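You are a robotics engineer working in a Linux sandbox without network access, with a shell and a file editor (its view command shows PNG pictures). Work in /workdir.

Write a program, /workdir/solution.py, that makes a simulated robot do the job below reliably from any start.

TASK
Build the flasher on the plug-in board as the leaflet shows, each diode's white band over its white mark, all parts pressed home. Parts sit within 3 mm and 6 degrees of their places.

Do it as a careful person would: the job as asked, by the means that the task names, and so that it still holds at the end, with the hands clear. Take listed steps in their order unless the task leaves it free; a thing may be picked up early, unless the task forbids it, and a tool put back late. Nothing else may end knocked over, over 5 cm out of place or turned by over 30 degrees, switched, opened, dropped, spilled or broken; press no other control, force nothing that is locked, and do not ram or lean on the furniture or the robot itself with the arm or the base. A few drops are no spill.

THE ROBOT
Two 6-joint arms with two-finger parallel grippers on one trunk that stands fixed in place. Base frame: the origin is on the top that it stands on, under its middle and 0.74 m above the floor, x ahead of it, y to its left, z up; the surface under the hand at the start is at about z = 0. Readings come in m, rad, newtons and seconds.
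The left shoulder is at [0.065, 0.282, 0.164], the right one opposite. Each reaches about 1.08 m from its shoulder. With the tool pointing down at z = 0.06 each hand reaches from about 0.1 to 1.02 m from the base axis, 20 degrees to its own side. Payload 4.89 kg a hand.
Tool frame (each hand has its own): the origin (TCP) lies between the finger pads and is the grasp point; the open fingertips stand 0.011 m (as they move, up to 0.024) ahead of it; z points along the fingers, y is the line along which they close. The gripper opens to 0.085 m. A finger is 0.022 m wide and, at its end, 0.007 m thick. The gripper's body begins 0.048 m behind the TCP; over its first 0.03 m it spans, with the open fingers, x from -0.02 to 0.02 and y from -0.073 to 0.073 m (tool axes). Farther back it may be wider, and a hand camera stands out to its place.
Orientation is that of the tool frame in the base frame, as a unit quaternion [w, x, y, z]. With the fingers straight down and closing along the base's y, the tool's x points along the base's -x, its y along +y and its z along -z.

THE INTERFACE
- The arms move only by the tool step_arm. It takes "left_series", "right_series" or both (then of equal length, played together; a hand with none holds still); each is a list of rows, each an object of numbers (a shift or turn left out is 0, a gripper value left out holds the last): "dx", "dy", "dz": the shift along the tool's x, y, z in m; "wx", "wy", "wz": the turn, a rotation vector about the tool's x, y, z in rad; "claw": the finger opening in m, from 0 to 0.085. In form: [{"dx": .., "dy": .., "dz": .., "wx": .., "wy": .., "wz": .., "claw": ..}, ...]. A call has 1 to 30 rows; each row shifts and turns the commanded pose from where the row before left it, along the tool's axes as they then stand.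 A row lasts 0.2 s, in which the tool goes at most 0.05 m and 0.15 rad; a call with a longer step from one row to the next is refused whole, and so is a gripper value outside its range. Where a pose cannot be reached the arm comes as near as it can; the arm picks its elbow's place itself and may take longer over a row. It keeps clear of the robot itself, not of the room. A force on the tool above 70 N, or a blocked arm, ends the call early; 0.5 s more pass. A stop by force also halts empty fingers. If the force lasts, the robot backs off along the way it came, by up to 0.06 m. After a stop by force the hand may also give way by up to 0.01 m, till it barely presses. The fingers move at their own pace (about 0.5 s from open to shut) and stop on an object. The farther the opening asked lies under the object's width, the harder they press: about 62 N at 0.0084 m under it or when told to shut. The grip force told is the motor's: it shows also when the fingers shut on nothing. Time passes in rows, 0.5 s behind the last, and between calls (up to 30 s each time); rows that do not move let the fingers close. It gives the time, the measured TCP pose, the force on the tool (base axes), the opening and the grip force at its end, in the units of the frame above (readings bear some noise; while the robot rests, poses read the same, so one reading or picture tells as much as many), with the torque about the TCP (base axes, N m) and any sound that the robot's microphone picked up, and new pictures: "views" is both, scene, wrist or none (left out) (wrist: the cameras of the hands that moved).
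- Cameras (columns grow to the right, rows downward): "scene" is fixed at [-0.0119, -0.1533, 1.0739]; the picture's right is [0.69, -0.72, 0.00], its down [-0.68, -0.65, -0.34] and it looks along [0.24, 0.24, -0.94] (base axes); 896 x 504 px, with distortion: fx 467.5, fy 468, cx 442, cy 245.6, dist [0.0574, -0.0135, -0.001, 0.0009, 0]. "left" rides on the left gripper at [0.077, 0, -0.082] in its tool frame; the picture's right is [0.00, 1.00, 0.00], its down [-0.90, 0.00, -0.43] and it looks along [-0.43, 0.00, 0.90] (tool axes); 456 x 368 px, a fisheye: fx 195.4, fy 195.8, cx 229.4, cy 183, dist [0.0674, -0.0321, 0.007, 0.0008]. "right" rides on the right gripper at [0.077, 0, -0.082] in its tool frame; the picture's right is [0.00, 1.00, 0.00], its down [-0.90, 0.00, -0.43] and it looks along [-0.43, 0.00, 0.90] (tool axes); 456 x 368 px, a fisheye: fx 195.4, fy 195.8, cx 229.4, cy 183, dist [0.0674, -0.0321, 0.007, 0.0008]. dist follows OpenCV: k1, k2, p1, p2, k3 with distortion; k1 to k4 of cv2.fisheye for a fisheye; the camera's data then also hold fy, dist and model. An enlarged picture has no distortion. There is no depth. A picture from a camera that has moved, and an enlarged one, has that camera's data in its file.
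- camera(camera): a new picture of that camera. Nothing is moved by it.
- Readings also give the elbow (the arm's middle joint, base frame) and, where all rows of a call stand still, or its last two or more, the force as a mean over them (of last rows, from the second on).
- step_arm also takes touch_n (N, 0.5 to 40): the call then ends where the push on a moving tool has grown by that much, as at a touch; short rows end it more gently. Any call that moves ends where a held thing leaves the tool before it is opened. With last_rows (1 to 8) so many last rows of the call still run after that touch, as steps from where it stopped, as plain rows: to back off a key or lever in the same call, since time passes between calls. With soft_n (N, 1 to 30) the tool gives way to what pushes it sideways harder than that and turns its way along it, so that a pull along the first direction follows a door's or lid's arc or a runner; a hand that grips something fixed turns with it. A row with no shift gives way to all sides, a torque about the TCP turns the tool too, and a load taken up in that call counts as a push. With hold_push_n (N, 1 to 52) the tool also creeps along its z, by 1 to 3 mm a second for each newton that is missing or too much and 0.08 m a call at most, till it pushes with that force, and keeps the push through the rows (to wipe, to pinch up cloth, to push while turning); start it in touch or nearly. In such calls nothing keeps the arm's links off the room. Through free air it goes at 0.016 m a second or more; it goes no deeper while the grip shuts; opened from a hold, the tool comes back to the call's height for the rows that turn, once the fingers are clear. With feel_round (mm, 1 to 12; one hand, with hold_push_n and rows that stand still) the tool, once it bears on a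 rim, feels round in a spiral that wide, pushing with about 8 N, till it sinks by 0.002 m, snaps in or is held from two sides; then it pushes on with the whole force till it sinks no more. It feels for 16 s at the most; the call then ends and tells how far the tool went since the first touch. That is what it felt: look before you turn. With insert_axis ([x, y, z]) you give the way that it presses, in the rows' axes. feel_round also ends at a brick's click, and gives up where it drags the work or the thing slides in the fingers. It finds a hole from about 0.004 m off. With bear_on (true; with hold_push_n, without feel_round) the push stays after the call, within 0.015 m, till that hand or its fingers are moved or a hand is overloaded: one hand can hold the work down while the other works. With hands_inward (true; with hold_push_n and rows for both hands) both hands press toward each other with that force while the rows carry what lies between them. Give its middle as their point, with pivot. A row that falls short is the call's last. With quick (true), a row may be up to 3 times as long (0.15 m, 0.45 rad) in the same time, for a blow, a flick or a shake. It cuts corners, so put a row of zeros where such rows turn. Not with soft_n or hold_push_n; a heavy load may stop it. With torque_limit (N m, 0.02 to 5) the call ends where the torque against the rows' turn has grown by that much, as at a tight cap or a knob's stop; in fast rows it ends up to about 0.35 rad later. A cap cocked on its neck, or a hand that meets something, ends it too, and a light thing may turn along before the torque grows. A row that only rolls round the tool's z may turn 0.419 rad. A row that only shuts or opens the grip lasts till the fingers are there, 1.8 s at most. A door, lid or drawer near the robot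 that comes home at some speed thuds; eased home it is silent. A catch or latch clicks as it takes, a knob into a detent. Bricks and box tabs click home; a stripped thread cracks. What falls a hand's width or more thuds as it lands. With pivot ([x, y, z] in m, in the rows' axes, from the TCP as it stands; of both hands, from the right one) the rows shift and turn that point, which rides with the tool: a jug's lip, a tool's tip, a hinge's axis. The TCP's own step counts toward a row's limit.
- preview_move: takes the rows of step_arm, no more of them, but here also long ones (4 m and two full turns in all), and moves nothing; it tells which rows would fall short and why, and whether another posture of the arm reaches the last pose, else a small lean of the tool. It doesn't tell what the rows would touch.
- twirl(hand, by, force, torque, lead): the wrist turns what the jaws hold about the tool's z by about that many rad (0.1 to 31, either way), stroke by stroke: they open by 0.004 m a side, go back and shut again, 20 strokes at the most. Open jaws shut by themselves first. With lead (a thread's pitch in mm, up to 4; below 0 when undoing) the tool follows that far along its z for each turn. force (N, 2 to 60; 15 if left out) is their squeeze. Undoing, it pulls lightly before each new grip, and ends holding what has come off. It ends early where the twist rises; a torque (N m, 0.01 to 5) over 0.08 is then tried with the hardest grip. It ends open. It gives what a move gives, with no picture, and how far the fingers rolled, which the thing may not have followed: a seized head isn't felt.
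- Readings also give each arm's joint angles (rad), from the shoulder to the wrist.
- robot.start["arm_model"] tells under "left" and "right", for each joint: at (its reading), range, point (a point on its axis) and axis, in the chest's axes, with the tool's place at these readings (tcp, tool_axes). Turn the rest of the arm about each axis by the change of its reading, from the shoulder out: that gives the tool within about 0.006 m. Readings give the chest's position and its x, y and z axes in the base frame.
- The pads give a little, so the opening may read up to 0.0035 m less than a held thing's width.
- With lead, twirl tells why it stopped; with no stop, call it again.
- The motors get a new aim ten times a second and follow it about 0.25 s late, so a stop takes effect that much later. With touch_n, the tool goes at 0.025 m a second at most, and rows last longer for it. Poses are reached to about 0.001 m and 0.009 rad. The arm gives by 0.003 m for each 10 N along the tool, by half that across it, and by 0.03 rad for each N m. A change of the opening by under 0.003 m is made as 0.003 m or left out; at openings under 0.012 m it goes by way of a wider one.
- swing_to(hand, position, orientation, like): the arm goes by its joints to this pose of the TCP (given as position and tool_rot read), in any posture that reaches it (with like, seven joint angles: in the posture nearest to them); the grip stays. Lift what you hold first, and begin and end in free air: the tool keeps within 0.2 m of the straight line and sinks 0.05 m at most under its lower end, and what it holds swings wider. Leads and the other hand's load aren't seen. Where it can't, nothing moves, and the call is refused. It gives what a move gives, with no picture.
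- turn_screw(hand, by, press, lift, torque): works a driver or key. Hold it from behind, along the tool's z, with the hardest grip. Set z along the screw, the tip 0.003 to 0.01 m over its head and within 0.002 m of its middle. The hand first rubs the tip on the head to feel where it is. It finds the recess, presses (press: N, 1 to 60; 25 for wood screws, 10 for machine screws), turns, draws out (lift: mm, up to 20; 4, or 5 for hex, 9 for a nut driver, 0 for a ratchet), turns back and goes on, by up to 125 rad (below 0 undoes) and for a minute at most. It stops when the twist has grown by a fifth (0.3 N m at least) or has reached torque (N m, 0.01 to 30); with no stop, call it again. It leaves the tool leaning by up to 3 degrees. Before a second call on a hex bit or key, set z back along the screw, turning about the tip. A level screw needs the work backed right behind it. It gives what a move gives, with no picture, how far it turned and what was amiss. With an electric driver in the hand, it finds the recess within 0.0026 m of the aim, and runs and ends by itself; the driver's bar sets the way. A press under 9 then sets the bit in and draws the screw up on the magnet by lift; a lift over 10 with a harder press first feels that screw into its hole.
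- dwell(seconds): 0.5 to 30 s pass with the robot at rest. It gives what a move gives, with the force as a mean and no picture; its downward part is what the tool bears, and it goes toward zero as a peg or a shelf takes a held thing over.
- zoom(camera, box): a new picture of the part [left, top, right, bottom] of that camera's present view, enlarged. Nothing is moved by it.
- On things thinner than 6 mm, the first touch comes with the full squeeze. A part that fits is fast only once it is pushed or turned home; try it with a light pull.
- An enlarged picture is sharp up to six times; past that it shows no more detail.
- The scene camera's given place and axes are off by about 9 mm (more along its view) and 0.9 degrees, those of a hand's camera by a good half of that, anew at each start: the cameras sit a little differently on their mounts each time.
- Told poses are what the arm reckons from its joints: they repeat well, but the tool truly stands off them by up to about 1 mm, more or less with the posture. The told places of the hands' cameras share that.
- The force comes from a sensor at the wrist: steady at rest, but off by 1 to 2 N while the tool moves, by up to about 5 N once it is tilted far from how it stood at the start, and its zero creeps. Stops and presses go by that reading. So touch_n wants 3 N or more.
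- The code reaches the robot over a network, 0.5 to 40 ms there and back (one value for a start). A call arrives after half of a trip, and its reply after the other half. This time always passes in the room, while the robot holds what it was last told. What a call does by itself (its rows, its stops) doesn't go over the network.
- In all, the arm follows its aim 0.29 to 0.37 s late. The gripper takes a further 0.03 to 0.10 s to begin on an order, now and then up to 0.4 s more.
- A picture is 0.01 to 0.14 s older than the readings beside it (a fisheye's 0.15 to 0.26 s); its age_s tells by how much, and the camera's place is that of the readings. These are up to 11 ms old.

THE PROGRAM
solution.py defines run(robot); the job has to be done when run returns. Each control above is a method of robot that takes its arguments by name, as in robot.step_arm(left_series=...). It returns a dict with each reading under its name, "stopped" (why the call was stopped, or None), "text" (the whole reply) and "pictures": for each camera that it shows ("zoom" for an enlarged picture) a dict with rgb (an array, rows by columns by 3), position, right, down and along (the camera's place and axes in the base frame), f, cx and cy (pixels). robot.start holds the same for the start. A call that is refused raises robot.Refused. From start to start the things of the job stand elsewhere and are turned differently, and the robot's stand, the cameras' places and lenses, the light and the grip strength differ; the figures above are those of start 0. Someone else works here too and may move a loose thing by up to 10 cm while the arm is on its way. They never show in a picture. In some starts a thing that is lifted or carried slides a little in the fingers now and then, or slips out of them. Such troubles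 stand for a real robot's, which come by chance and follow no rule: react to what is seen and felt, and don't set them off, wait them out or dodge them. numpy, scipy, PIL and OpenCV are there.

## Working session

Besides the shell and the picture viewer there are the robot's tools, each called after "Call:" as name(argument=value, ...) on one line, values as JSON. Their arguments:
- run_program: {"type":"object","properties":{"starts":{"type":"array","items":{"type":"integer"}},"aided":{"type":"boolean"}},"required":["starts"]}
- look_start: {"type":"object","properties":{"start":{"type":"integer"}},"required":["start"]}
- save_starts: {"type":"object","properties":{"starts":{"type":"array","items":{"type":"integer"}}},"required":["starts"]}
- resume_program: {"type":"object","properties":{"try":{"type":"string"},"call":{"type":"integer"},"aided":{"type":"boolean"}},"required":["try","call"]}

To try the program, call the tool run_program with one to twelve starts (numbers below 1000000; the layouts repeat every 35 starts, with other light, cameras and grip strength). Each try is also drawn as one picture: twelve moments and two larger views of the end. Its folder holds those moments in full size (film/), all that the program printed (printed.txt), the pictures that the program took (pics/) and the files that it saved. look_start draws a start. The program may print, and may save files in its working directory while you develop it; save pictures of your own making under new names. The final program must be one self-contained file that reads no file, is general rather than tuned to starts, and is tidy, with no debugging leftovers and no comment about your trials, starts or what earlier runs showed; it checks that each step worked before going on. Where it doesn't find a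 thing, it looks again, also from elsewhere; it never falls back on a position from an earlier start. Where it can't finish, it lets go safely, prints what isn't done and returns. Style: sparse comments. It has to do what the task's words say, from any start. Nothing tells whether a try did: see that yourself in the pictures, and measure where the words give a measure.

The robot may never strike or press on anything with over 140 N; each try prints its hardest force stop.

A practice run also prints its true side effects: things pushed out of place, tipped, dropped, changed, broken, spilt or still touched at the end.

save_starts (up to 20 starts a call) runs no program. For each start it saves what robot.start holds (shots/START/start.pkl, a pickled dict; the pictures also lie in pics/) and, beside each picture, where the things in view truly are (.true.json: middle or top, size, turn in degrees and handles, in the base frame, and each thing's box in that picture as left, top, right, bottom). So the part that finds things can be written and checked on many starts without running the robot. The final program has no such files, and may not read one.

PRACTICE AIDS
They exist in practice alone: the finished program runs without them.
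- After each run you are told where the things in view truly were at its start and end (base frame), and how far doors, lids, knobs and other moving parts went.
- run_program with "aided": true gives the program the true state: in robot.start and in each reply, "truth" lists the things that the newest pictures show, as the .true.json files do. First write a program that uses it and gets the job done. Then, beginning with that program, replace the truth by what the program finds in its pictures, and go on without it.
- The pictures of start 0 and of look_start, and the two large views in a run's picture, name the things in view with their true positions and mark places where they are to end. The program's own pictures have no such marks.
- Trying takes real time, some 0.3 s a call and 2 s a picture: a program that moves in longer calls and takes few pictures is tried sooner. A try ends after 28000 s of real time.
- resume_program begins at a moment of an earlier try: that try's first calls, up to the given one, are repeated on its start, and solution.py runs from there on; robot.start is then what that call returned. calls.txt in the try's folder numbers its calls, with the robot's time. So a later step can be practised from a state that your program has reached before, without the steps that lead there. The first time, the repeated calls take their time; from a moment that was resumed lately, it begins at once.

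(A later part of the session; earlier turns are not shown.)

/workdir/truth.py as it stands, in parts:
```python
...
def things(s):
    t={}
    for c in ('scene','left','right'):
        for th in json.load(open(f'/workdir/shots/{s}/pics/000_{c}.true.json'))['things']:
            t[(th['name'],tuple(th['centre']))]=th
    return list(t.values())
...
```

```bash
cd /workdir && cat src/50_fit.py src/60_hand.py
```

```text
# ---------------------------------------------------------------- finding parts in pictures

# Colours against the board's grey: log(red / green), log(blue / green), log(green).
PALETTE = {"white": (0.02, 0, 0.23), "black": (0.02, 0.03, -1.05), "orange": (0.55, -0.66, -0.33),
           "green": (-0.7, -0.41, -0.28), "red": (0.93, -0.03, -0.83), "blue": (-0.37, 0.55, -0.57),
           "beige": (0.09, -0.19, 0.09), "mat": (-0.25, -0.11, -0.38), "table": (0.14, -0.2, -0.2),
           "holder": (0.21, -0.3, -0.17), "holder's side": (0.33, -0.48, -0.8), "board": (0, 0, 0)}
BAND = 7 * MM
ROUNDING = 1.2 * MM
FLIPS = pose(np.array([np.eye(3), about(X, np.pi), about(Y, np.pi), about(Z, np.pi)]))


def likeness(tone, *colours):
    """For each of these colours, how likely it is at each pixel."""
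    u, v, light = tone[..., 0] - tone[..., 1], tone[..., 2] - tone[..., 1], tone[..., 1]
    odds = {}
    for name, (mean_u, mean_v, mean_light) in PALETTE.items():
        depth = float(np.hypot(mean_u, mean_v))
        cos, sin = (mean_u / depth, mean_v / depth) if depth else (1.0, 0.0)
        paler = (u * cos + v * sin - depth) / (0.04 + 0.25 * depth)
        hue = (v * cos - u * sin) / (0.035 + 0.07 * depth)
        brighter = np.maximum((light - mean_light) / (0.3 if name == "black" else 0.16), (mean_light - light) / 0.5)
        odds[name] = (1 + (paler ** 2 + hue ** 2 + brighter ** 2) / 8) ** -6
    total = sum(odds.values()) + 1e-3
    return [odds[colour] / total for colour in colours]


def edge_maps(tone):
    """Thin edges, sorted into eight directions."""
    dx, dy = cv2.Sobel(tone, cv2.CV_32F, 1, 0) / 8, cv2.Sobel(tone, cv2.CV_32F, 0, 1) / 8
    xx, yy, xy = (dx * dx).sum(-1), (dy * dy).sum(-1), (dx * dy).sum(-1)
    strength, angle = np.sqrt(np.hypot(xx - yy, 2 * xy)), 0.5 * np.arctan2(2 * xy, xx - yy)
    rows, columns = np.mgrid[:len(tone), :len(tone)].astype(np.float32)
    ahead, behind = (cv2.remap(strength, columns + side * np.cos(angle), rows + side * np.sin(angle), cv2.INTER_LINEAR)
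                     for side in (1, -1))
    thin = strength ** 2 / (strength ** 2 + 0.04 ** 2) * ((strength >= ahead) & (strength >= behind))
    off = (angle[..., None] + np.pi / 2 - np.arange(8, dtype=np.float32) * np.pi / 8 + np.pi / 2) % np.pi - np.pi / 2
    return thin[..., None] * np.exp(-(off / 0.4) ** 2)


def box_edges(half, count):
    """Points along the nine edges that are seen from the box's positive corner, with the axis of each."""
    points, axes = [], []
    for axis, (a, b) in itertools.product(range(3), ((1, 1), (1, -1), (-1, 1))):
        for share in (np.arange(count) + 0.5) / count * 2 - 1:
            points.append(np.roll([0.9 * share, a, b], axis) * half)
            axes.append(axis)
    return np.array(points), np.array(axes)


class Evidence:
    """What several pictures show of one spot, as maps on which poses of a part of one colour are scored."""

    CELL, SIDE = 0.6 * MM, 160

    def __init__(self, views, colour, middle, blockers):
        self.views, self.colour, self.middle, self.half = views, colour, middle, half_size(colour)
        self.blockers = [join(view.robot, blockers) for view in views]
        ticks = (np.arange(self.SIDE) - self.SIDE / 2) * self.CELL
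        plane = grid(ticks, ticks, [0])[:, [1, 0, 2]]
        cameras, depths, colours, edges = [], [], [], []
        self.distances = np.array([np.linalg.norm(middle - view.eye) for view in views], np.float32)
        for view, distance, solids in zip(views, self.distances, self.blockers):
            cameras.append(pose(axes_from(middle - view.eye, view.camera[:3, 0]), view.eye))
            points = carry(cameras[-1], plane + distance * Z).reshape(self.SIDE, self.SIDE, 3)
            tone = view.sample(view.tone(max(0.6, 0.55 * self.CELL * view.f / view.project(middle)[1])), points)
            depth = first_hit(view.eye, points[::2, ::2] - view.eye, solids).repeat(2, 0).repeat(2, 1) * distance
            depths.append(np.where(view.shows(points, 2), depth, 0))
            own, white, board = likeness(tone, colour, "white", "board")
            colours.append(np.dstack([own, white + 0.6 * board]))
            edges.append(edge_maps(tone))
        self.cameras, self.depth = inverse(np.array(cameras)), np.array(depths, np.float32).ravel()
        self.colours = [np.array([cv2.GaussianBlur(c, (0, 0), blur) for c in colours]).ravel() for blur in (3, 1)]
        self.edges = [np.array([np.minimum(cv2.GaussianBlur(e, (0, 0), blur) * blur * 2.3, 1) for e in edges]).ravel()
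                      for blur in (3, 1.2)]
        self.edge_points, self.edge_axes = box_edges(self.half, 4)
        self.face_axes = np.repeat(np.arange(3), 16)
        ticks = np.array([-0.8, -0.3, 0.3, 0.8])
        self.face_points = np.concatenate([np.roll(grid([1], ticks, ticks), axis, 1) for axis in range(3)]) * self.half

    def cells(self, local, points):
        """Map cells of points given in the part's frame, and whether they are in the open."""
        seen = points.astype(np.float32) @ np.swapaxes(local[..., :3, :3], -1, -2) + local[..., None, :3, 3]
        scale = self.distances[:, None, None] / self.CELL / seen[..., 2]
        column, row = (np.clip(seen[..., k] * scale + self.SIDE / 2 + 0.5, 0, self.SIDE - 1).astype(int) for k in (0, 1))
        cells = (np.arange(len(self.views))[:, None, None] * self.SIDE + row) * self.SIDE + column
        return cells, self.depth[cells] > seen[..., 2] - 1.5 * MM

    def score(self, poses, level=1, pins=False, share=False):
        """How well poses explain the pictures: by the outline, the colour of the faces and, if asked, the pins."""
        local = (self.cameras[:, None] @ poses).astype(np.float32)
        toward = -unit((local[..., None, :3, 3] @ local[..., :3, :3])[..., 0, :])
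        sides = np.sign(toward)[..., None, :]
        slant = np.sqrt(np.maximum(1 - toward ** 2, 0))
        bins = np.round(np.arctan2(local[..., 1, :3], local[..., 0, :3]) / (np.pi / 8)).astype(int) % 8
        cells, shown = self.cells(local, self.edge_points * sides)
        weights = [shown * (slant * self.half / 2 / MM)[..., self.edge_axes]]
        values = [self.edges[level][cells * 8 + bins[..., self.edge_axes]] - 0.25]
        points = self.face_points * sides
        cells, shown = self.cells(local, points)
        band = (points[..., 0] < BAND - self.half[0]) & (self.colour in DIODES)
        weights.append(shown * (np.abs(toward) * self.half.prod() / self.half * 0.03 / MM ** 2)[..., self.face_axes])
        values.append(self.colours[level][cells * 2 + band] - 0.4)
        if pins:
            x, y, below, side = np.array([(x, y, below * MM, side) for x, y in pin_places(self.colour)
                                          for below in (3, 6, 9, 12) for side in (-1, 1)]).T
            across = unit(np.cross(toward, Z))[..., None, :] * (side * 0.9 * PIN_RADIUS)[:, None]
            points = np.c_[x, y, -self.half[2] - below] + across
            cells, shown = self.cells(local, points)
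            passing = points[..., :2] + toward[..., None, :2] * (below / np.maximum(toward[..., 2:], 1e-3))[..., None]
            weights.append((shown & (np.abs(passing) > self.half[:2] + MM).any(-1)) * 3 * slant[..., 2:])
            values.append(self.edges[1][cells * 8 + bins[..., 2:]] - 0.3)
        totals = [(weight * value).sum((0, 2)) for weight, value in zip(weights, values)]
        if share:
            return [total / (0.7 * weight.sum((0, 2)) + 15 * len(self.views)) for total, weight in zip(totals, weights)]
        return sum(totals) / len(self.views)

    def climb(self, poses, judge, rounds, count=40):
        """Improves each pose by random steps that shrink."""
        for level, step, turn in rounds:
            steps = RNG.normal(size=(len(poses), count, 6)) * np.repeat([step * MM, np.radians(turn)], 3)
            steps *= RNG.random(steps.shape) < 0.6
            steps[:, 0] = 0
            trials = poses[:, None] @ nudge(steps)
            scores = judge(trials.reshape(-1, 4, 4), level).reshape(len(poses), count)
            poses = trials[np.arange(len(poses)), scores.argmax(1)]
        return poses, scores.max(1)

    def search(self, ground, hints=()):
        """The best pose of a part that rests on the ground near the middle, and its lead over the flipped poses."""
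        tips = np.c_[pin_places(self.colour), np.full(len(pin_places(self.colour)), -self.half[2] - PIN_LENGTH + MM)]
        corners = grid(*np.c_[-self.half, self.half])
        ground = ground[point_gaps(self.middle, ground) < 0.06]

        def judge(poses, level, pins=False):
            gaps = point_gaps(carry(poses, corners), ground).min((1, 2))
            if pins:
                ends = point_gaps(carry(poses, tips), ground).min(1)
                gaps = np.minimum(gaps, np.where(poses[:, 2, 2] > 0.99, np.minimum(ends[:, 0], ends.min(1).clip(0)), ends.min(1)))
            return self.score(poses, level, pins) + 2.5 * np.minimum(gaps / MM + 1.5, 0) - pins * np.maximum(gaps / MM - 3, 0)

        ticks = np.arange(-3, 4) * 3 * MM
        places = self.middle * [1, 1, 0] + grid(ticks, ticks, [0])
        floor = 0.2 - first_hit(self.middle * [1, 1, 0] + 0.2 * Z, -Z[None], ground)[0]
        seeds = [np.reshape(hints, (-1, 4, 4))]
        for turn, height in ((about(X, np.pi / 2), self.half[1]), (about(Y, np.pi / 2), self.half[0]),
                             (np.eye(3), self.half[2]), (np.eye(3), self.half[2] + PIN_LENGTH)):
            yaws = np.arange(0, 2 * np.pi if self.colour in DIODES else np.pi, np.pi / 12)
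            trials = pose((about(Z, yaws) @ turn)[:, None], places + (floor + height) * Z).reshape(-1, 4, 4)
            seeds.append(distinct(trials, judge(trials, 0), 3))
        trials = pose(Rotation.random(2000, rng=RNG).as_matrix(),
                      self.middle * [1, 1, 0] + (floor + 0.019) * Z + RNG.normal(size=(2000, 3)) * 4 * MM)
        seeds.append(distinct(trials, judge(trials, 0), 10))
        poses, scores = self.climb(np.concatenate(seeds), judge, [(0, 2.5, 9)] * 3 + [(0, 1.5, 6)] * 2 + [(1, 1, 4)] * 2)
        poses = distinct(poses, scores, 4)
        if self.colour == "black":
            swaps = pose(np.array([np.eye(3), about(Z, np.pi / 2), about(X, np.pi / 2), about(Y, np.pi / 2)]))
            poses = np.concatenate([poses[1:], poses[0] @ swaps])
        poses = self.climb(poses, judge, [(0, 1.5, 4), (1, 1, 4), (1, 1, 3), (1, 0.6, 2), (1, 0.4, 1.5)])[0]
        trials = (poses[:, None] @ FLIPS).reshape(-1, 4, 4)
        trials = trials[np.argsort(-judge(trials, 1, True))[:4]]
        poses, scores = self.climb(trials, lambda poses, level: judge(poses, level, True), [(1, 0.6, 2), (1, 0.3, 1)])
        best = self.polish(poses[scores.argmax()])
        scores = judge(best @ FLIPS, 1, True)
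        rivals = scores.argmax() ^ np.arange(1, 4 if self.colour in DIODES + ("black",) else 3)
        return self.settle(best @ FLIPS[scores.argmax()], floor), scores.max() - scores[rivals].max()

    def polish(self, start, spread=(4, 4, 4, 12, 12, 12), reaches=(2, 1.2, 0.8, 0.6), slack=None):
        """Fits the body's edges exactly. `spread` (mm, degrees) tells how well the starting pose is known."""
        prior = np.r_[np.multiply(spread, np.repeat([MM, np.pi / 180], 3)),
                      np.repeat(np.full(len(self.views), 0.5) if slack is None else slack, 2) * MM]
        values, (edge_points, axes) = np.zeros(len(prior)), box_edges(self.half - ROUNDING, 8)
        images = [view.soft(max(0.6, 0.2 * MM * view.f / view.project(self.middle)[1])) for view in self.views]
        for reach in np.multiply(reaches, MM):
            T, rows, misses, weights = start @ nudge(values[:6]), [], [], []
            for k, view in enumerate(self.views):
                eye = carry(inverse(T), view.eye[None])[0]
                inner, along = edge_points * np.sign(eye), np.eye(3)[axes]
                outward = np.sign(inner) * (1 - along)
                normal = unit(np.cross(along, eye - inner))
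                normal *= np.sign((normal * outward).sum(1, keepdims=True) + 1e-9)
                facing = (outward * eye > self.half).sum(1)
                points = inner + ROUNDING * np.where(facing[:, None] == 2, unit(outward), normal)
                places, normal_world = carry(T, points), normal @ T[:3, :3].T
                keep = (facing > 0) & view.shows(places, 4) & (np.abs(unit(eye)[axes]) < 0.97)
                for side in (-MM, MM):
                    rays = places + side * normal_world - view.eye
                    keep &= first_hit(view.eye, rays, self.blockers[k]) > 1 - 2 * MM / self.distances[k]
                drift = self.cameras[k, :2, :3]
                ticks = np.arange(-24, 25) * reach / 12
                lines = (places + values[6 + 2 * k:8 + 2 * k] @ drift)[:, None] + ticks[:, None] * normal_world[:, None]
                profile = sum(view.sample(images[k], lines + step * MM * (along @ T[:3, :3].T)[:, None])
                              for step in (-0.7, 0, 0.7)) / 3
                profile /= profile.mean(1, keepdims=True)
                slope = np.linalg.norm(profile[:, 4:] - profile[:, :-4], axis=-1) / (reach / 3 / MM)
                peaks = (slope[:, 1:-1] >= slope[:, :-2]) & (slope[:, 1:-1] >= slope[:, 2:])
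                merit = peaks * slope[:, 1:-1] / (slope[:, 1:-1] + 0.2) * np.exp(-0.5 * (ticks[3:-3] / reach) ** 2)
                row = np.zeros((len(points), len(prior)))
                row[:, :6] = np.c_[normal, np.cross(points, normal)]
                row[:, 6 + 2 * k:8 + 2 * k] = normal_world @ drift.T
                rows.append(row)
                misses.append(ticks[3:-3][merit.argmax(1)])
                weights.append(keep * merit.max(1) * np.where(facing == 2, 0.5, 1))
            rows, misses, weights, step = np.concatenate(rows), np.concatenate(misses), np.concatenate(weights), 0 * values
            for _ in range(4):
                weight = weights / (1 + ((misses - rows @ step) / (0.5 * reach)) ** 2) / (0.5 * MM) ** 2
                step = np.linalg.solve(rows.T * weight @ rows + np.diag(prior ** -2),
                                       rows.T @ (weight * misses) - values / prior ** 2)
            values += step
        return start @ nudge(values[:6])

    def quality(self, T):
        edges, colour = np.ravel(self.score(T[None], share=True))
        self.shares = edges, colour
        return float(edges + 0.3 * min(colour, 0.3) + min(colour + 0.1, 0))

    def settle(self, T, floor):
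        """Lays a pose flat on the floor if it nearly lies so."""
        k = np.argmax(np.abs(T[2, :3]))
        up = T[:3, k] * np.sign(T[2, k])
        height = floor + self.half[k] + (PIN_LENGTH if k == 2 and T[2, 2] > 0 and T[2, 3] - floor > 0.02 else 0)
        if up[2] < np.cos(np.radians(5.5)) or abs(T[2, 3] - height) > 2.5 * MM:
            return T
        flat = pose(rotation(np.cross(up, Z)) @ T[:3, :3], np.r_[T[:2, 3], height])
        return self.polish(flat, np.r_[3 - 2.7 * np.eye(3)[k], 0.15 + 5 * np.eye(3)[k]], (1, 0.6))


def distinct(poses, scores, count):
    """The best poses that differ from each other."""
    poses, chosen = poses[np.argsort(-scores)[:300]], []
    while len(poses) and len(chosen) < count:
        chosen.append(poses[0])
        gap, angle = apart(poses, (poses[0] @ FLIPS)[:, None])
        poses = poses[(gap[0] > 5 * MM) | (angle.min(0) > 0.35)]
    return np.array(chosen)


def fit_outline(views, guess, outline, inward, channel, reach, swing):
    """The level pose near a guess at which a thing's outline stands out most in one mix of the colour channels."""
    views = [view for view in views if view.shows(carry(guess, outline)).sum() > 2]
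    images, best = [view.tone(1) @ np.float32(channel) for view in views], guess
    ticks = np.linspace(-1, 1, 9)
    while views and reach > MM:
        x, y, turn = grid(ticks * reach, ticks * reach, ticks * swing).T
        trials = best @ pose(about(Z, turn), np.c_[x, y, 0 * x])
        inner, outer = (carry(trials, outline + side * inward * max(reach / 5, MM)) for side in (1, -1))
        score = -20 * sum(apart(trials, guess) * np.array([[1], [0.1]]))
        for view, image in zip(views, images):
            middle = carry(best, outline)
            seen = view.shows(middle, 5) & (first_hit(view.eye, middle - view.eye, view.robot) > 1)
            if seen.any():
                score += np.tanh((view.sample(image, inner[:, seen]) - view.sample(image, outer[:, seen])) / 0.4).sum(1)
        best, reach, swing = trials[score.argmax()], reach / 2, swing / 1.8
    return best


def rectangle(half_x, half_y, count):
    """Points round a rectangle, with the inward direction at each."""
    share = np.linspace(-0.95, 0.95, count)
    points = np.r_[grid([-half_x, half_x], share * half_y, [0]), grid(share * half_x, [-half_y, half_y], [0])]
    return points, -np.sign(points) * (np.abs(points) >= [half_x, half_y, 1])


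def fit_holder(views, guess, reach, swing):
    outline, inward = rectangle(*HOLDER_SIZE[:2] / 2, 16)
    return fit_outline(views, guess, outline + HOLDER_SIZE[2] / 2 * Z, inward, (1, 0, 0), reach, swing)


def fit_leaflet(views, guess):
    outline, inward = rectangle(LEAFLET_SIZE[2] / 2, LEAFLET_SIZE[1] / 2, 16)
    upright = LEAFLET_PLATE @ pose(about(Y, -np.pi / 2))
    outline, inward = carry(upright, outline), inward @ upright[:3, :3].T
    low = outline[:, 2] < 0.16
    return fit_outline(views, guess, outline[low], inward[low], (-1.5, 0, 2), 0.18, 0.25)


def overhead(views, points, blockers):
    """The median of what the pictures show at these points of a level, where nothing hides them."""
    count, layers = np.zeros(points.shape[:2], int), np.full((8,) + points.shape, np.nan, np.float32)
    for view in views:
        seen = view.shows(points) & (count < len(layers))
        if seen.any():
            seen[seen] = first_hit(view.eye, points[seen] - view.eye, join(view.robot, blockers)) > 1
            layers[count[seen], *np.nonzero(seen)] = view.sample(view.tone(1), points)[seen]
            count += seen
    layers.sort(0)
    middle = [np.take_along_axis(layers, k[None, ..., None], 0)[0] for k in (np.maximum(count - 1, 0) // 2, count // 2)]
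    return np.nan_to_num(sum(middle) / 2), count > 0


def blobs(views, middle, reach, colours, blockers):
    """For each colour, the places where a patch of it stands out, best first, with their strength."""
    cell = 2 * MM
    xs, ys = (np.arange(-half, half, cell) for half in reach)
    points = (middle * [1, 1, 0] + grid(xs, ys, [0.019])).reshape(len(xs), len(ys), 3)
    tone, known = overhead(views, points, blockers)

    def mean(image, blur):
        return cv2.GaussianBlur(image * known, (0, 0), blur) / (cv2.GaussianBlur(np.float32(known), (0, 0), blur) + 0.1)

    lighter = np.tanh((mean(tone[..., 1] + 1, 2) - mean(tone[..., 1] + 1, 12)) / 0.15)
    found = {}
    for colour, likely in zip(colours, likeness(tone, *colours)):
        if colour in ("white", "beige"):
            likely = likely * (0.5 + 0.5 * lighter)
        strength = (mean(likely, 3.5) - 0.8 * mean(likely, 14)) * known
        peaks = np.nonzero((strength >= cv2.dilate(strength, np.ones((11, 11), np.uint8))) & (strength > 0.1))
        found[colour] = sorted(zip(strength[peaks], points[peaks]), key=lambda peak: -peak[0])
    return found


def views_of(views, middle, blockers):
    """The sharpest picture of a spot from each place that has it in the open."""
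    corners = middle + grid([-0.02, 0.02], [-0.02, 0.02], [0])
    showing = [view for view in views if view.shows(corners).all()
               and (first_hit(view.eye, corners - view.eye, join(view.robot, blockers)) > 1).sum() >= 2]
    return list({tuple(view.eye.round(2)): view for view in sorted(showing, key=lambda view: view.f)}.values())


# ---------------------------------------------------------------- hands

class Hand:
    """One arm with its gripper and camera. Poses and joint angles here are the true ones, as calibrated."""

    def __init__(self, robot, name):
        self.robot, self.name, self.arm = robot, name, Arm(robot.start, name)
        self.lens = robot.start["pictures"][name]
        self.offsets, self.grey = np.zeros(6), np.full(3, np.log(190), np.float32)
        self.opening, self.load = 0.085, None
        self.read(robot.start)
        self.aim = self.told
        self.told_mount = inverse(self.told) @ told_camera(self.lens)
        self.mount = self.told_mount

    def read(self, reply):
        w, x, y, z = reply[self.name + "_tool_rot"]
        self.told = pose(Rotation.from_quat([x, y, z, w]).as_matrix(), reply[self.name + "_position"])
        self.joints = np.array(reply[self.name + "_joint angles"])[[0, 1, 3, 4, 5, 6]]
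        self.told[:3, :3] = self.arm.forward(self.joints)[:3, :3]
        self.force = np.array(reply[self.name + "_force"])
        self.width = reply[self.name + "_gripper_width"]

    def corrected(self, told, joints):
        return self.arm.forward(joints + self.offsets) @ inverse(self.arm.forward(joints)) @ told

    @property
    def q(self):
        return self.joints + self.offsets

    @property
    def tool(self):
        return self.corrected(self.told, self.joints)

    def shape(self, opening=None):
        """Gripper and load in the tool's frame."""
        solids = gripper_solids(self.opening if opening is None else opening)
        return solids if self.load is None else join(solids, placed(self.load.grip, self.load.shape))

    def solids(self, q=None):
        return join(self.arm.foot, *self.arm.solids(self.q if q is None else q, self.shape()))

    def follow(self, path, claw=None, **options):
        """Sends the arm through these joint angles, a row each. Returns the last reply."""
        aims = self.arm.forward(np.asarray(path) - self.offsets)
        while len(aims):
            gap, angle = apart(self.aim, aims[0])
            lead = int(max(gap / 0.048, angle / 0.145))
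            aims = np.concatenate([between(self.aim, aims[0], np.arange(1, lead + 1) / (lead + 1)), aims])
            batch, aims = aims[:30], aims[30:]
            moves = inverse(np.concatenate([self.aim[None], batch[:-1]])) @ batch
            rows = [dict(zip(("dx", "dy", "dz", "wx", "wy", "wz"), map(float, row)))
                    for row in np.c_[moves[:, :3, 3], rotvec(moves[:, :3, :3])]]
            if claw is not None:
                rows[0]["claw"] = self.opening = float(claw)
            reply = self.robot.step_arm(**{self.name + "_series": rows}, **options)
            self.read(reply)
            gap, angle = apart(batch[-1], self.told)
            if reply["stopped"] or (gap > 0.004 and np.linalg.norm(self.force) < 8) or angle > 0.06:
                self.aim = self.told
                break
            self.aim = batch[-1]
            if gap < 0.002 and np.linalg.norm(self.force) < 5:
                self.aim = between(self.aim, self.told, 0.2)
        return reply

    def travel(self, corners, pace=1.0, claw=None):
        path = np.concatenate([self.arm.steps(a, b, 0.045 * pace, 0.135 * pace) for a, b in zip(corners, corners[1:])])
        last = path[-2] if len(path) > 1 else corners[0]
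        path = np.concatenate([path[:-1], [0.3 * last + 0.7 * path[-1]], [path[-1]] * 3])
        reply = self.follow(path, claw)
        return not reply["stopped"] and np.abs(self.q - corners[-1]).max() < 0.05

    def line(self, goal, step=0.02, rest=0, claw=None, **options):
        """Moves the tool straight to a pose."""
        start = self.corrected(self.aim, self.joints)
        gap, angle = apart(start, goal)
        count = int(max(gap / step, angle / 0.1)) + 1
        path = self.arm.solve(between(start, goal, np.minimum(np.arange(1, count + rest + 1) / count, 1)), strict=False)
        if not np.isfinite(path).all():
            raise Setback("a pose is out of reach")
        return self.follow(path, claw, **options)

    def claw(self, opening):
        self.read(self.robot.step_arm(**{self.name + "_series": [{"claw": float(opening)}]}))
        self.opening = max(opening, self.width)

    def look(self, middle, radius):
        """An enlarged picture of a ball about this point, or None if it lies outside the camera's view."""
        local = carry(inverse(self.tool @ self.mount), middle[None])[0]
        if local[2] < 0.64 * np.linalg.norm(local):
            return None
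        flat = local[:2] / local[2]
        reach = radius / local[2] * np.sqrt(1 + flat @ flat)
        sides = np.c_[flat + reach * np.array([(-1, 0), (0, -1), (1, 0), (0, 1)]), np.ones(4)]
        pixels = fisheye_pixels(self.lens, sides)
        height, width = self.lens["rgb"].shape[:2]
        window = np.clip([pixels[0, 0], pixels[1, 1], pixels[2, 0], pixels[3, 1]], 0, [width, height] * 2)
        if min(window[2:] - window[:2]) < 16:
            return None
        picture = self.robot.zoom(camera=self.name, box=[int(round(v)) for v in window])["pictures"]["zoom"]
        told = told_camera(picture) @ inverse(self.told_mount)
        view = View(picture, self.corrected(told, self.joints) @ self.mount, self)
        view.told, view.joints = told, self.joints
        return view

    def lookouts(self, target, distances, slants, headings=12):
        """Joint angles from which the camera has a point in the open part of its view, with the camera's poses."""
        circle = np.arange(headings) * 2 * np.pi / headings
        distance, slant, around, turn, off = grid(distances, np.radians(slants), circle, circle, np.radians([0, 22])).T
        toward = -np.c_[np.sin(slant) * np.cos(around), np.sin(slant) * np.sin(around), np.cos(slant)]
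        turns = axes_from(toward, np.c_[np.cos(turn), np.sin(turn), 0 * turn]) @ about(X, -off)
        cameras = pose(turns, target - toward * distance[:, None])
        q = self.arm.solve(cameras @ inverse(self.mount))
        keep = np.isfinite(q[:, 0]) & ((slant > 0) | (around == 0))
        return q[keep], cameras[keep]


def calibrate(hands, sightings, board):
    """Fits the cameras' mounts, the joints' zeros and the board's pose to the sockets seen."""
    def apply(values):
        for k, hand in enumerate(hands):
            hand.mount = hand.told_mount @ nudge(values[4 + 12 * k:10 + 12 * k])
            hand.offsets = values[10 + 12 * k:16 + 12 * k]
        for view, _, _ in sightings:
            view.camera = view.hand.corrected(view.told, view.joints) @ view.hand.mount
        return level_pose(values)

    def misses(values):
        sockets = carry(apply(values), SOCKETS)
        seen = [(view.project(sockets[found])[0] - pixels).ravel() for view, found, pixels in sightings]
        return np.concatenate(seen + [0.3 * (values - prior) / spread])

    prior = np.r_[board[:2, 3], BOARD_SIZE[2], heading(board), np.zeros(24)]
    spread = np.r_[1, 1, 0.0005, 1, ([0.006] * 3 + [0.01] * 3 + [0.0015] * 6) * 2]
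    fit = least_squares(misses, prior, loss="soft_l1", f_scale=0.5, x_scale=MM)
    return apply(fit.x), np.median(np.abs(fit.fun))
```

```bash
cd /workdir && cat src/70_bench.py src/75_survey.py src/76_find.py dev/log.py dev/survey.py dv.py t5.py build.py
```

```text
# ---------------------------------------------------------------- the bench

TABLE = box([-0.15, -2, -0.1], [2, 2, 0])
BOARD_SHAPE = join(box(-BOARD_SIZE * [0.5, 0.5, 1], BOARD_SIZE * [0.5, 0.5, 0]),
                   box_mm((-11, 11), (-161, 161), (-22, -15)))
HOLDER_SHAPE = box(-HOLDER_SIZE / 2, HOLDER_SIZE / 2)
LEAFLET_PLATE = pose(about(Y, LEAFLET_LEAN)) @ shift(Z * LEAFLET_SIZE[2] / 2)
LEAFLET_SHAPE = join(placed(LEAFLET_PLATE, box(-LEAFLET_SIZE / 2, LEAFLET_SIZE / 2)),
                     box_mm((100, 200), (-120, 120), (0, 190)))
RESTS = np.array([[swing, -0.25, 1.6, 1.35, np.pi / 2, 0] for swing in (-0.7, -1.2, -1.8, -2.4)])


class Part:
    """A plug-in part: on the table it has a pose, in a hand also a grip (its pose in the tool's frame)."""

    def __init__(self, colour, place):
        self.colour, self.pose, self.shape = colour, place, part_solids(colour)
        self.grip, self.slot, self.views, self.tries = None, None, [], 0

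    @property
    def middle(self):
        return self.pose[:3, 3]

    def solids(self):
        return placed(self.pose, self.shape)


class Bench:
    """What is known of the things on the table, and moves that keep clear of them."""

    def __init__(self, robot):
        self.robot, self.hands = robot, [Hand(robot, name) for name in HANDS]
        self.board, self.leaflet, self.holders, self.parts = None, None, [], []

    def other(self, hand):
        return self.hands[1 - self.hands.index(hand)]

    def things(self, without=()):
        solids = [TRUNK] + [placed(T, HOLDER_SHAPE) for T in self.holders]
        solids += [placed(T, shape) for T, shape in ((self.board, BOARD_SHAPE), (self.leaflet, LEAFLET_SHAPE))
                   if T is not None]
        return join(*solids, *(part.solids() for part in self.parts if part.grip is None and part not in without))

    def screens(self):
        """The tall things that hide parts of the table."""
        return TRUNK if self.leaflet is None else join(TRUNK, placed(self.leaflet @ shift(-0.006 * X), LEAFLET_SHAPE))

    def bounds(self):
        """The table and the wall, and the places where unknown things may stand."""
        x, y = (0.25, 0) if self.board is None else self.board[:2, 3]
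        solids = [TABLE, box([x + 0.43, -2, 0], [2, 2, 2])]
        if self.leaflet is None:
            solids += [box([x + 0.13, -2, 0], [2, 2, 0.28]), box([-0.15, -2, 0], [2, 2, 0.06])]
        for side in (-1, 1):
            edge = y + side * 0.58
            solids += [box([back, edge, 0], [2, 2 * side, top]) for back, top in ((-0.15, 0.07), (0.29, 0.14), (0.38, 0.29))]
        return join(*solids)

    def obstacles(self, hand, without=(), arm=True):
        other = self.other(hand)
        return join(self.things(without), self.bounds(), other.solids() if arm else other.arm.foot)

    def room(self, hand, q, shape, without=(), enough=0.03):
        """Least gaps of an arm at these joint angles, once the other one has made way."""
        gaps, other = hand.arm.room(q, shape, self.obstacles(hand, without, arm=False), enough), self.other(hand)
        solids = join(*hand.arm.solids(np.atleast_2d(q), shape))
        return np.minimum(gaps, np.max([clearance(solids, other.solids(rest), enough) for rest in RESTS], 0))

    def go(self, hand, q, claw=None, pace=1.0):
        """Moves an arm to these joint angles through free air; the other arm makes way."""
        opening = hand.opening if claw is None else max(claw, hand.opening)
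        for attempt in range(3):
            other, shape = self.other(hand), hand.shape(opening)
            if attempt and other.load is None:
                self.make_way(other, join(*hand.arm.solids(q, shape)), far=attempt == 2)
            if other.load is None and clearance(join(*hand.arm.solids(q, shape)), other.solids()) < 0.015:
                continue
            corners = hand.arm.route(hand.q, q, shape, self.obstacles(hand))
            if corners is not None and hand.travel(corners, pace, claw):
                return
        raise Setback(f"the {hand.name} arm found no way")

    def make_way(self, hand, solids, far=False):
        """Rests an arm where it is clear of these solids."""
        room = np.array([clearance(hand.solids(q)[len(hand.arm.foot):], solids, 0.06) for q in RESTS])
        for k in np.argsort(-room.round(2) - np.arange(len(RESTS)) * (1e-4 if far else -1e-4), kind="stable"):
            if np.abs(hand.q - RESTS[k]).max() < 0.05:
                return
            corners = hand.arm.route(hand.q, RESTS[k], hand.shape(), self.obstacles(hand))
            if corners is not None and hand.travel(corners):
                return

    def sight(self, hand, q, points, blockers):
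        """Which of these points the hand's camera would see from these joint angles."""
        camera = hand.arm.forward(q) @ hand.mount
        pixels = fisheye_pixels(hand.lens, carry(inverse(camera), points))
        seen = ((pixels > 25) & (pixels < np.array(hand.lens["rgb"].shape[1::-1]) - 25)).all(-1)
        if seen.any():
            seen[seen] = first_hit(camera[:3, 3], points[seen] - camera[:3, 3], join(hand.solids(q), blockers)) > 1
        return seen

    def look(self, hand, middle, radius):
        view = hand.look(middle, radius)
        if view is not None:
            view.robot = join(*(hand.solids() for hand in self.hands))
        return view

    def lookout(self, hand, points, distances, slants, penalty=None, blockers=TRUNK):
        """Takes the camera to a near, free place from which it sees most of these points."""
        q, cameras = hand.lookouts(points.mean(0), distances, slants)
        cost = np.abs(q - hand.q).max(1) + 0.1 * np.abs(q - hand.q).sum(1) + (penalty(cameras) if penalty else 0)
        order, other, options = np.argsort(cost), self.other(hand), []
        for batch in np.array_split(order, max(len(order) // 40, 1)):
            if len(batch) and (len(options) < 3 or cost[batch[0]] < min(options)[0]):
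                for k in batch[self.room(hand, q[batch], hand.shape()) > 0.018]:
                    share = self.sight(hand, q[k], points, join(blockers, other.arm.foot)).mean()
                    if share > 0.3:
                        options.append((cost[k] + 5 * (1 - share), k))
        for _, k in sorted(options)[:3]:
            self.clear_of(other, join(balls(points.mean(0), cameras[k, :3, 3], 0.04, 6), hand.solids(q[k])))
            try:
                return self.go(hand, q[k])
            except Setback:
                continue
        raise Setback("there is no place to look from")

    def clear_of(self, hand, solids):
        if clearance(hand.solids()[len(hand.arm.foot):], solids) < 0.02:
            self.make_way(hand, solids)


# ---------------------------------------------------------------- looking round

def rise(bench):
    """Lifts both hands clear of whatever may stand on the table."""
    for hand in bench.hands:
        hand.line(shift(Z * max(0.36 - hand.tool[2, 3], 0.001)) @ hand.tool, step=0.04)


def find_board(bench):
    for hand, y in zip(bench.hands * 3, (0.12, -0.1, 0.35, 0.12, -0.1, -0.3)):
        target = np.array([0.27, y, BOARD_SIZE[2]])
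        bench.make_way(bench.other(hand), balls(target, target + 0.5 * Z, 0.2, 4))
        bench.lookout(hand, target[None], [0.45, 0.5], [0, 12])
        for step in (0, 0.15, -0.15):
            view = bench.look(hand, target + step * Y, 0.26)
            board = view and spot_board(view, shift(target + step * Y), 0.2, 0.6)
            if board is not None:
                view = bench.look(hand, board[:3, 3], 0.16)
                match = view and match_board(view, board)
                if match:
                    bench.board = match[2]
                    return
    raise Setback("the board is not in sight")


def stations(bench, hand):
    """Joint angles from which a hand's camera looks down on the table."""
    x, y = bench.board[:2, 3]
    ex, ey, ez, turn, lean = grid(x + np.arange(-0.3, 0.25, 0.1), y + np.arange(-0.4, 0.45, 0.1), [0.3, 0.38, 0.46],
                                  np.arange(8) * np.pi / 4, np.radians([-5, -22])).T
    turns = axes_from(-Z, np.c_[np.cos(turn), np.sin(turn), 0 * turn]) @ about(X, lean)
    q = hand.arm.solve(pose(turns, np.c_[ex, ey, ez]) @ inverse(hand.mount))
    q = q[np.isfinite(q[:, 0])]
    q = q[RNG.permutation(len(q))[:500]]
    return q[bench.room(hand, q, hand.shape()) > 0.025]


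def survey(bench):
    """Pictures of the whole work area, each spot from several sides. Calibrates the cameras on the way."""
    tiles = carry(bench.board, grid([-0.27, -0.09, 0.07, 0.23], np.arange(-2, 3) * 0.185, [0.01 - BOARD_SIZE[2]]))
    spots = (tiles[:, None] + grid([-0.055, 0, 0.055], [-0.06, 0, 0.06], [0])).reshape(-1, 3)
    tile_of = np.repeat(np.arange(len(tiles)), 9)
    eyes_on, views, sightings = [[] for _ in spots], [], []

    def sight_board(hand):
        view = bench.look(hand, bench.board[:3, 3], 0.15)
        match = view and match_board(view, bench.board)
        if match:
            sightings.append((view, *match[:2]))

    def worth(eye, seen):
        slant = np.hypot(*(eye - spots)[:, :2].T) / eye[2]
        fresh = [min([1] + [np.linalg.norm(eye - old) / 0.2 for old in olds]) * 0.55 ** len(olds) for olds in eyes_on]
        return seen * (slant < 1.05) * np.array(fresh) * (spots[:, 0] > -0.12)

    for hand in sorted(bench.hands, key=lambda hand: np.linalg.norm(hand.tool[:3, 3] - bench.board[:3, 3])):
        other = bench.other(hand)
        bench.make_way(other, balls(bench.board[:3, 3], bench.board[:3, 3] + 0.5 * Z, 0.3, 3))
        taken = []
        for distance in (0.26, 0.2, 0.2):
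            bench.lookout(hand, carry(bench.board, SOCKETS[::4]), [distance, distance + 0.05], [20, 32],
                          lambda cameras: sum(4 * np.maximum(1.9 - apart(cameras, old)[1], 0) for old in taken))
            taken.append(hand.tool @ hand.mount)
            sight_board(hand)
        bench.board = calibrate(bench.hands, sightings, bench.board)[0]
        options = stations(bench, hand)
        eyes = (hand.arm.forward(options) @ hand.mount)[:, :3, 3]
        blockers = join(TRUNK, other.solids())
        own = hand.arm.side * (spots[:, 1] - np.clip(bench.board[1, 3], -0.1, 0.1)) > -0.08
        seen = [bench.sight(hand, q, spots, blockers) for q in options]
        for _ in range(4 if not views else 7):
            gains = np.array([(worth(eye, sees) * np.where(own, 1, 0.3)).sum() for eye, sees in zip(eyes, seen)])
            best = np.argmax(gains / (1 + 0.1 * np.abs(options - hand.q).max(1)))
            if gains[best] < 6:
                break
            try:
                bench.go(hand, options[best])
            except Setback:
                seen[best] = seen[best] & False
                continue
            sight_board(hand)
            gain = worth(eyes[best], bench.sight(hand, hand.q, spots, join(TRUNK, other.solids())))
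            for tile in np.nonzero(np.bincount(tile_of, gain) > 0.6)[0]:
                view = bench.look(hand, tiles[tile], 0.125)
                if view is not None:
                    views.append(view)
                    view.tile = tiles[tile]
                    for k in np.nonzero((tile_of == tile) & (gain > 0))[0]:
                        eyes_on[k].append(eyes[best])
    bench.board, miss = calibrate(bench.hands, sightings, bench.board)
    for view in views:
        view.camera = view.hand.corrected(view.told, view.joints) @ view.hand.mount
    print("survey", len(views), "".join(v.hand.name[0] for v, f, _ in sightings), round(miss, 2), bench.board[:3, 3], heading(bench.board), np.bincount([len(e) for e in eyes_on]))
    return views


def find_furniture(bench, views):
    bench.holders = [fit_holder(views, bench.board @ shift([0, y, HOLDER_SIZE[2] / 2 - BOARD_SIZE[2]]), 0.04, 0.2)
                     for y in (0.25, -0.25)]
    bench.leaflet = fit_leaflet(views, bench.board @ shift([0.2, 0, -BOARD_SIZE[2]]))


def fit_part(bench, part, views, middle, hints=()):
    """Looks for a part near a place in these pictures. Sets its pose, how well that fits and how sure its turn is."""
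    views = views_of(views, middle, bench.screens())
    if len(views) < 2:
        return False
    evidence = Evidence(views, part.colour, middle, bench.things([part]))
    part.pose, part.lead = evidence.search(join(TABLE, bench.things(bench.parts)), hints)
    part.quality, part.views = evidence.quality(part.pose), views
    part.shares = evidence.shares
    return True


def find_parts(bench, views, middle, reach):
    """Adds the parts that are missing from the bench's list and show in these pictures."""
    wanted = [slot[0] for step in STEPS for slot in step]
    for part in bench.parts:
        wanted.remove(part.colour)
    options = []
    for colour, peaks in blobs(views, middle, reach, sorted(set(wanted)), bench.screens()).items():
        peaks = [peak for peak in peaks if all(np.linalg.norm(peak[1][:2] - part.middle[:2]) > 0.017 for part in bench.parts)]
        for strength, place in peaks[:wanted.count(colour) + 2]:
            part = Part(colour, shift(place))
            if (fit_part(bench, part, views, place) and part.quality > 0.15
                    and clearance(part.solids()[:1], bench.things(bench.parts)) > -4 * MM):
                options.append((part.quality + 0.5 * strength, part))
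                part.strength = strength
    for _, part in sorted(options, key=lambda option: -option[0]):
        if part.colour in wanted and all(np.linalg.norm(part.middle - old.middle) > 0.015 for old in bench.parts):
            wanted.remove(part.colour)
            bench.parts.append(part)
    return options


import pickle, time, sys, traceback
_LOG = open("log.txt", "w", buffering=1); _PK = open("log.pkl", "wb"); _N = [0, 0.0, 0]
np.set_printoptions(precision=4, suppress=True, linewidth=200)
def log(*a): print(f"[{_N[2]} {_N[1]:.0f}s]", *a, file=_LOG)
def dump(kind, **d): pickle.dump(dict(kind=kind, call=_N[2], **d), _PK); _PK.flush()
def dump_view(v):
    d = {k: x for k, x in v.__dict__.items() if k in ("camera", "f", "centre", "robot", "tile", "told", "joints", "n")}
    d["png"] = cv2.imencode(".png", v.rgb)[1]; d["hand"] = v.hand.name
    return d
_look = Bench.look
def _logged_look(self, hand, middle, radius):
    v = _look(self, hand, middle, radius)
    if v is not None:
        _N[0] += 1; v.n = _N[0]
        dump("view", view=dump_view(v), by=sys._getframe(1).f_code.co_name, middle=middle.copy(), radius=radius)
    return v
Bench.look = _logged_look
_route = Arm.route
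def _logged_route(self, *a, **k):
    t = time.process_time(); r = _route(self, *a, **k)
    if r is None or time.process_time() - t > 2:
        log("route", self.side, "failed" if r is None else len(r), round(time.process_time() - t, 1)); dump("route", side=self.side, args=a, kw=k)
    return r
Arm.route = _logged_route
class Proxy:
    def __init__(self, robot): self._r = robot; self.start = robot.start; self.Refused = robot.Refused
    def __getattr__(self, name):
        f = getattr(self._r, name)
        def call(**k):
            r = f(**k); _N[2] += 1; _N[1] = r.get("time_s", _N[1])
            if r.get("stopped") or "heard" in r["text"]:
                log(name, {a: (len(b) if isinstance(b, list) else b) for a, b in k.items()}, "stopped:", r.get("stopped"), [l for l in r["text"].split("\n") if "heard" in l])
            return r
        return call
def run(robot):
    t = time.time()
    bench = Bench(Proxy(robot))
    rise(bench)
    find_board(bench)
    views = survey(bench)
    pickle.dump(dict(views=[dump_view(v) for v in views], board=bench.board,
                     hands={h.name: (h.mount, h.offsets) for h in bench.hands}), open("survey.pkl", "wb"))
    print("cpu", round(time.process_time()), "wall", round(time.time() - t))
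"""dev helpers"""
import pickle,glob,numpy as np,cv2
import sol
from sol import *
def mkview(d):
    v=View.__new__(View); v.__dict__.update({k:x for k,x in d.items() if k!='png'})
    v.rgb=cv2.imdecode(d['png'],1); v.size=np.array(v.rgb.shape[1::-1]); return v
def load_survey(path):
    S=pickle.load(open(path,'rb')); S['views']=[mkview(d) for d in S['views']]; return S
def montage(ims,out,cols,size,labels=None):
    res=[]
    for i,im in enumerate(ims):
        k=size/max(im.shape[:2]); im=cv2.resize(np.ascontiguousarray(im),None,fx=k,fy=k,interpolation=cv2.INTER_AREA if k<1 else cv2.INTER_CUBIC)
        if im.ndim==2: im=np.dstack([im]*3)
        if labels: cv2.putText(im,str(labels[i]),(3,12),0,0.42,(255,0,255),1)
        res.append(im)
    H=max(i.shape[0] for i in res); W=max(i.shape[1] for i in res); rows=(len(res)+cols-1)//cols
    M=np.zeros((rows*H,cols*W,3),np.uint8)
    for i,im in enumerate(res): M[i//cols*H:i//cols*H+im.shape[0],i%cols*W:i%cols*W+im.shape[1]]=im
    cv2.imwrite(out,M[...,::-1])
def load_log(path):
    f=open(path+'/log.pkl','rb'); L=[]
    while True:
        try: e=pickle.load(f)
        except Exception: break
        if e['kind']=='view': e['view']=mkview(e['view'])
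        L.append(e)
    return L
from truth import things,start
CN={v:k for k,v in NAMES.items()}
def true_parts(s):
    return [(CN[n],t) for t in things(s) for n in CN if t['name'].endswith(n)]
SURV=(4,23,0,6,18,22,24,13,9,31)

class FH:
    def __init__(s,name,grey): s.name=name; s.grey=grey
def with_grey(S):
    bp=carry(S['board'],grid(np.arange(-.1,.1,.01),np.arange(-.13,.13,.01),[0])); H={}
    for h in HANDS:
        c=np.concatenate([np.log(v.sample(v.rgb,bp[None])[0].astype(np.float32)+8)[v.shows(bp,3)&(first_hit(v.eye,bp-v.eye,join(v.robot,TRUNK))>1)] for v in S['views'] if v.hand==h]); H[h]=FH(h,np.median(c,0))
    for v in S['views']: v.hand=H[v.hand]
    return S
def draw_part(v,colour,T,im=None,col=(255,0,255),crop=None):
    im=v.rgb.copy() if im is None else im; h=half_size(colour); C=grid(*np.c_[-h,h]); P=v.project(carry(T,C))[0]
    k=1
    if crop:
        c=v.project(T[:3,3])[0]; r=0.04*v.f/v.project(T[:3,3])[1]; k=crop/(2*r)
        im=cv2.warpAffine(im,np.array([[k,0,crop/2-k*c[0]],[0,k,crop/2-k*c[1]]]),(crop,crop),flags=cv2.INTER_CUBIC); f=lambda p:(p-c)*k+crop/2
    else: f=lambda p:p
    ln=lambda a,b,cl:cv2.line(im,tuple(np.round(f(a)*16).astype(int)),tuple(np.round(f(b)*16).astype(int)),cl,1,cv2.LINE_AA,4)
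    e=carry(inverse(T),v.eye[None])[0]
    for i in range(8):
        for j in range(i):
            d=C[i]!=C[j]
            if d.sum()==1 and (np.sign(C[i])*e>h)[~d].any(): ln(P[i],P[j],(0,255,255) if colour in DIODES and C[i,0]<0 and C[j,0]<0 else col)
    for x,y in pin_places(colour):
        a,b=v.project(carry(T,np.array([[x,y,-h[2]],[x,y,-h[2]-PIN_LENGTH]])))[0]; ln(a,b,(255,0,0))
    return im
def bbox_centre(T): return T[:3,3]-T[:3,2]*0.008
from dv import *
import sys,time
class R: pass
def bench_of(s,run='014'):
    r=R(); r.start=start(s); b=Bench(r); S=with_grey(load_survey(f'runs/{run}_start{s}/survey.pkl')); b.board=S['board']
    t=time.time(); find_furniture(b,S['views']); t1=time.time()
    o=find_parts(b,S['views'],b.board[:3,3]+[-.02,0,0],(.36,.5)); 
    return b,S,o,(t1-t,time.time()-t1)
if __name__=='__main__':
  ims=[];lab=[]
  for s in map(int,sys.argv[1:] or SURV):
    b,S,o,tt=bench_of(s); T=things(s)
    out=[]
    for h in b.holders:
        t=[t for t in T if t['name']=='parts holder' and np.linalg.norm(t['centre']-h[:3,3])<.1]
        if not t: continue
        t=t[0]
        out.append((((h[:3,3]-t['centre'])[:2]*1e3).round(1).tolist(),round(np.degrees(heading(h))-90-t['yaw'],1)))
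    t=[t for t in T if t['name']=='flasher leaflet'][0]
    print(s,len(b.parts),np.round(tt,1),out,'leaf',(carry(inverse(b.leaflet),np.array([t['centre']]))[0,:2]*1e3).round(),round(np.degrees(heading(b.leaflet))-90-t['yaw'],1))
    errs=[]
    for p in b.parts:
        ts=[t for c,t in true_parts(s) if c==p.colour]
        t=min(ts,key=lambda t:np.linalg.norm(t['centre']-p.middle)) if ts else dict(centre=np.zeros(3),tilt=0)
        e=(bbox_centre(p.pose)-t['centre'])*1e3; tilt=np.degrees(np.arccos(p.pose[2,2])); errs.append(np.r_[np.abs(e),abs(tilt-t['tilt'])])
        if np.abs(e).max()>3 or abs(tilt-t['tilt'])>3 or p.lead<6:
            print('  ',p.colour,len(p.views),e.round(1),round(tilt),t['tilt'],'q',round(p.quality,2),'s',round(p.strength,2),'lead',round(p.lead))
            for v in p.views[:2]: ims.append(draw_part(v,p.colour,p.pose,crop=180)); lab.append(f'{s}{p.colour}')
    print('   med',np.median(errs,0).round(1),'min',np.min([np.r_[p.shares,p.quality] for p in b.parts],0).round(2),'rej',[(p.colour,np.round(p.shares,2).tolist(),round(float(p.strength),2)) for m,p in o if p not in b.parts and min(np.linalg.norm(p.middle-q.middle) for q in b.parts)>.015])
  montage(ims,'v/a.png',8,180,lab)
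import sys,glob
# build.py [dev files...]: concatenates src/*.py (+ dev files) into solution.py
s=''.join(open(f).read() for f in sorted(glob.glob('/workdir/src/*.py')))
open('/workdir/sol.py','w').write(s)
if len(sys.argv)>1 and sys.argv[1]=='-n': sys.exit()
for f in sys.argv[1:]: s+='\n\n'+open('/workdir/dev/'+f+'.py').read()
open('/workdir/solution.py','w').write(s.rstrip()+'\n')
```

View /workdir/start0/pics/000_scene.png

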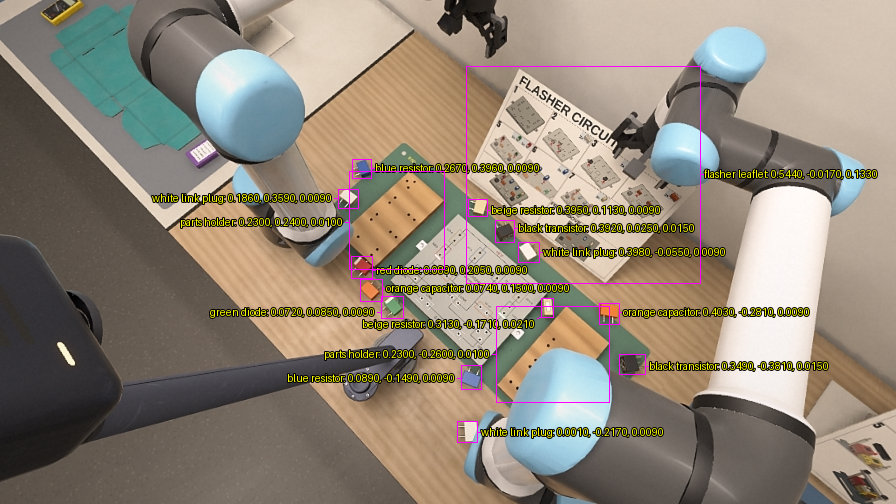

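```bash
cd /workdir && ls runs v | head -100; cat truth.py; python3 -c "
from truth import *
for t in things(0): print(t)
"; nproc; free -g
```

```text
runs:
002_start1
004_start28
005_start28
006_start28
007_start21
008_start28
009_start28
010_start28
011_start24
012_start0
012_start13
012_start18
012_start22
012_start23
012_start24
012_start4
012_start6
013_start18
013_start4
014_start0
014_start13
014_start18
014_start22
014_start23
014_start24
014_start31
014_start4
014_start6
014_start9

v:
a.png
b.png
m0.png
m1.png
m2.png
m3.png
m4.png
m5.png
import json,pickle,numpy as np
def things(s):
    t={}
    for c in ('scene','left','right'):
        for th in json.load(open(f'/workdir/shots/{s}/pics/000_{c}.true.json'))['things']:
            t[(th['name'],tuple(th['centre']))]=th
    return list(t.values())
def start(s): return pickle.load(open(f'/workdir/shots/{s}/start.pkl','rb'))
{'name': 'white link plug', 'centre': [0.186, 0.359, 0.009], 'size': [0.038, 0.018, 0.041], 'yaw': 96.0, 'tilt': 90, 'foot_top_z': [0.0, 0.018], 'box': [413, 6, 424, 21]}
{'name': 'beige resistor', 'centre': [0.395, 0.113, 0.009], 'size': [0.018, 0.038, 0.041], 'yaw': 117.0, 'tilt': 90, 'foot_top_z': [0.0, 0.018], 'box': [334, 51, 361, 81]}
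{'name': 'red diode', 'centre': [0.089, 0.205, 0.009], 'size': [0.018, 0.038, 0.042], 'yaw': 109.0, 'tilt': 90, 'foot_top_z': [0.0, 0.018]}
{'name': 'orange capacitor', 'centre': [0.074, 0.15, 0.009], 'size': [0.038, 0.018, 0.041], 'yaw': -90.0, 'tilt': 90, 'foot_top_z': [0.0, 0.018]}
{'name': 'blue resistor', 'centre': [0.267, 0.396, 0.009], 'size': [0.018, 0.038, 0.041], 'yaw': 157.0, 'tilt': 90, 'foot_top_z': [0.0, 0.018], 'box': [420, 31, 441, 60]}
{'name': 'white link plug', 'centre': [0.398, -0.055, 0.009], 'size': [0.038, 0.018, 0.041], 'yaw': -107.0, 'tilt': 90, 'foot_top_z': [0.0, 0.018], 'box': [254, 40, 283, 68]}
{'name': 'black transistor', 'centre': [0.392, 0.025, 0.015], 'size': [0.03, 0.034, 0.041], 'yaw': 68.0, 'tilt': 90, 'foot_top_z': [0.0, 0.03], 'box': [292, 38, 326, 68]}
{'name': 'orange capacitor', 'centre': [0.403, -0.281, 0.009], 'size': [0.038, 0.018, 0.041], 'yaw': 124.0, 'tilt': 90, 'foot_top_z': [0.0, 0.018], 'box': [130, 49, 161, 79]}
{'name': 'blue resistor', 'centre': [0.089, -0.149, 0.009], 'size': [0.018, 0.038, 0.041], 'yaw': 23.0, 'tilt': 90, 'foot_top_z': [0.0, 0.018]}
{'name': 'green diode', 'centre': [0.072, 0.085, 0.009], 'size': [0.018, 0.038, 0.042], 'yaw': 175.0, 'tilt': 90, 'foot_top_z': [0.0, 0.018]}
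{'name': 'white link plug', 'centre': [0.001, -0.217, 0.009], 'size': [0.038, 0.018, 0.041], 'yaw': 46.0, 'tilt': 90, 'foot_top_z': [0.0, 0.018]}
{'name': 'beige resistor', 'centre': [0.313, -0.171, 0.021], 'size': [0.018, 0.038, 0.041], 'yaw': 135.0, 'tilt': 0, 'foot_top_z': [0.0, 0.041], 'box': [184, -6, 213, 21]}
{'name': 'black transistor', 'centre': [0.349, -0.381, 0.015], 'size': [0.03, 0.034, 0.041], 'yaw': -38.0, 'tilt': 90, 'foot_top_z': [0.0, 0.03], 'box': [82, 27, 116, 61]}
{'name': 'flasher leaflet', 'centre': [0.544, -0.017, 0.133], 'size': [0.42, 0.193, 0.265], 'yaw': -87.0, 'tilt': 0, 'foot_top_z': [0.0, 0.265], 'box': [129, 82, 456, 259]}
{'name': 'parts holder', 'centre': [0.23, 0.24, 0.01], 'size': [0.118, 0.236, 0.02], 'yaw': -90.0, 'tilt': 0, 'foot_top_z': [0.0, 0.02], 'box': [336, -34, 448, 84]}
{'name': 'parts holder', 'centre': [0.23, -0.26, 0.01], 'size': [0.118, 0.236, 0.02], 'yaw': -90.0, 'tilt': 0, 'foot_top_z': [0.0, 0.02], 'box': [89, -49, 199, 51]}
2
               total        used        free      shared  buff/cache   available
Mem:               3           0           2           0           0           3
Swap:              0           0           0
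```

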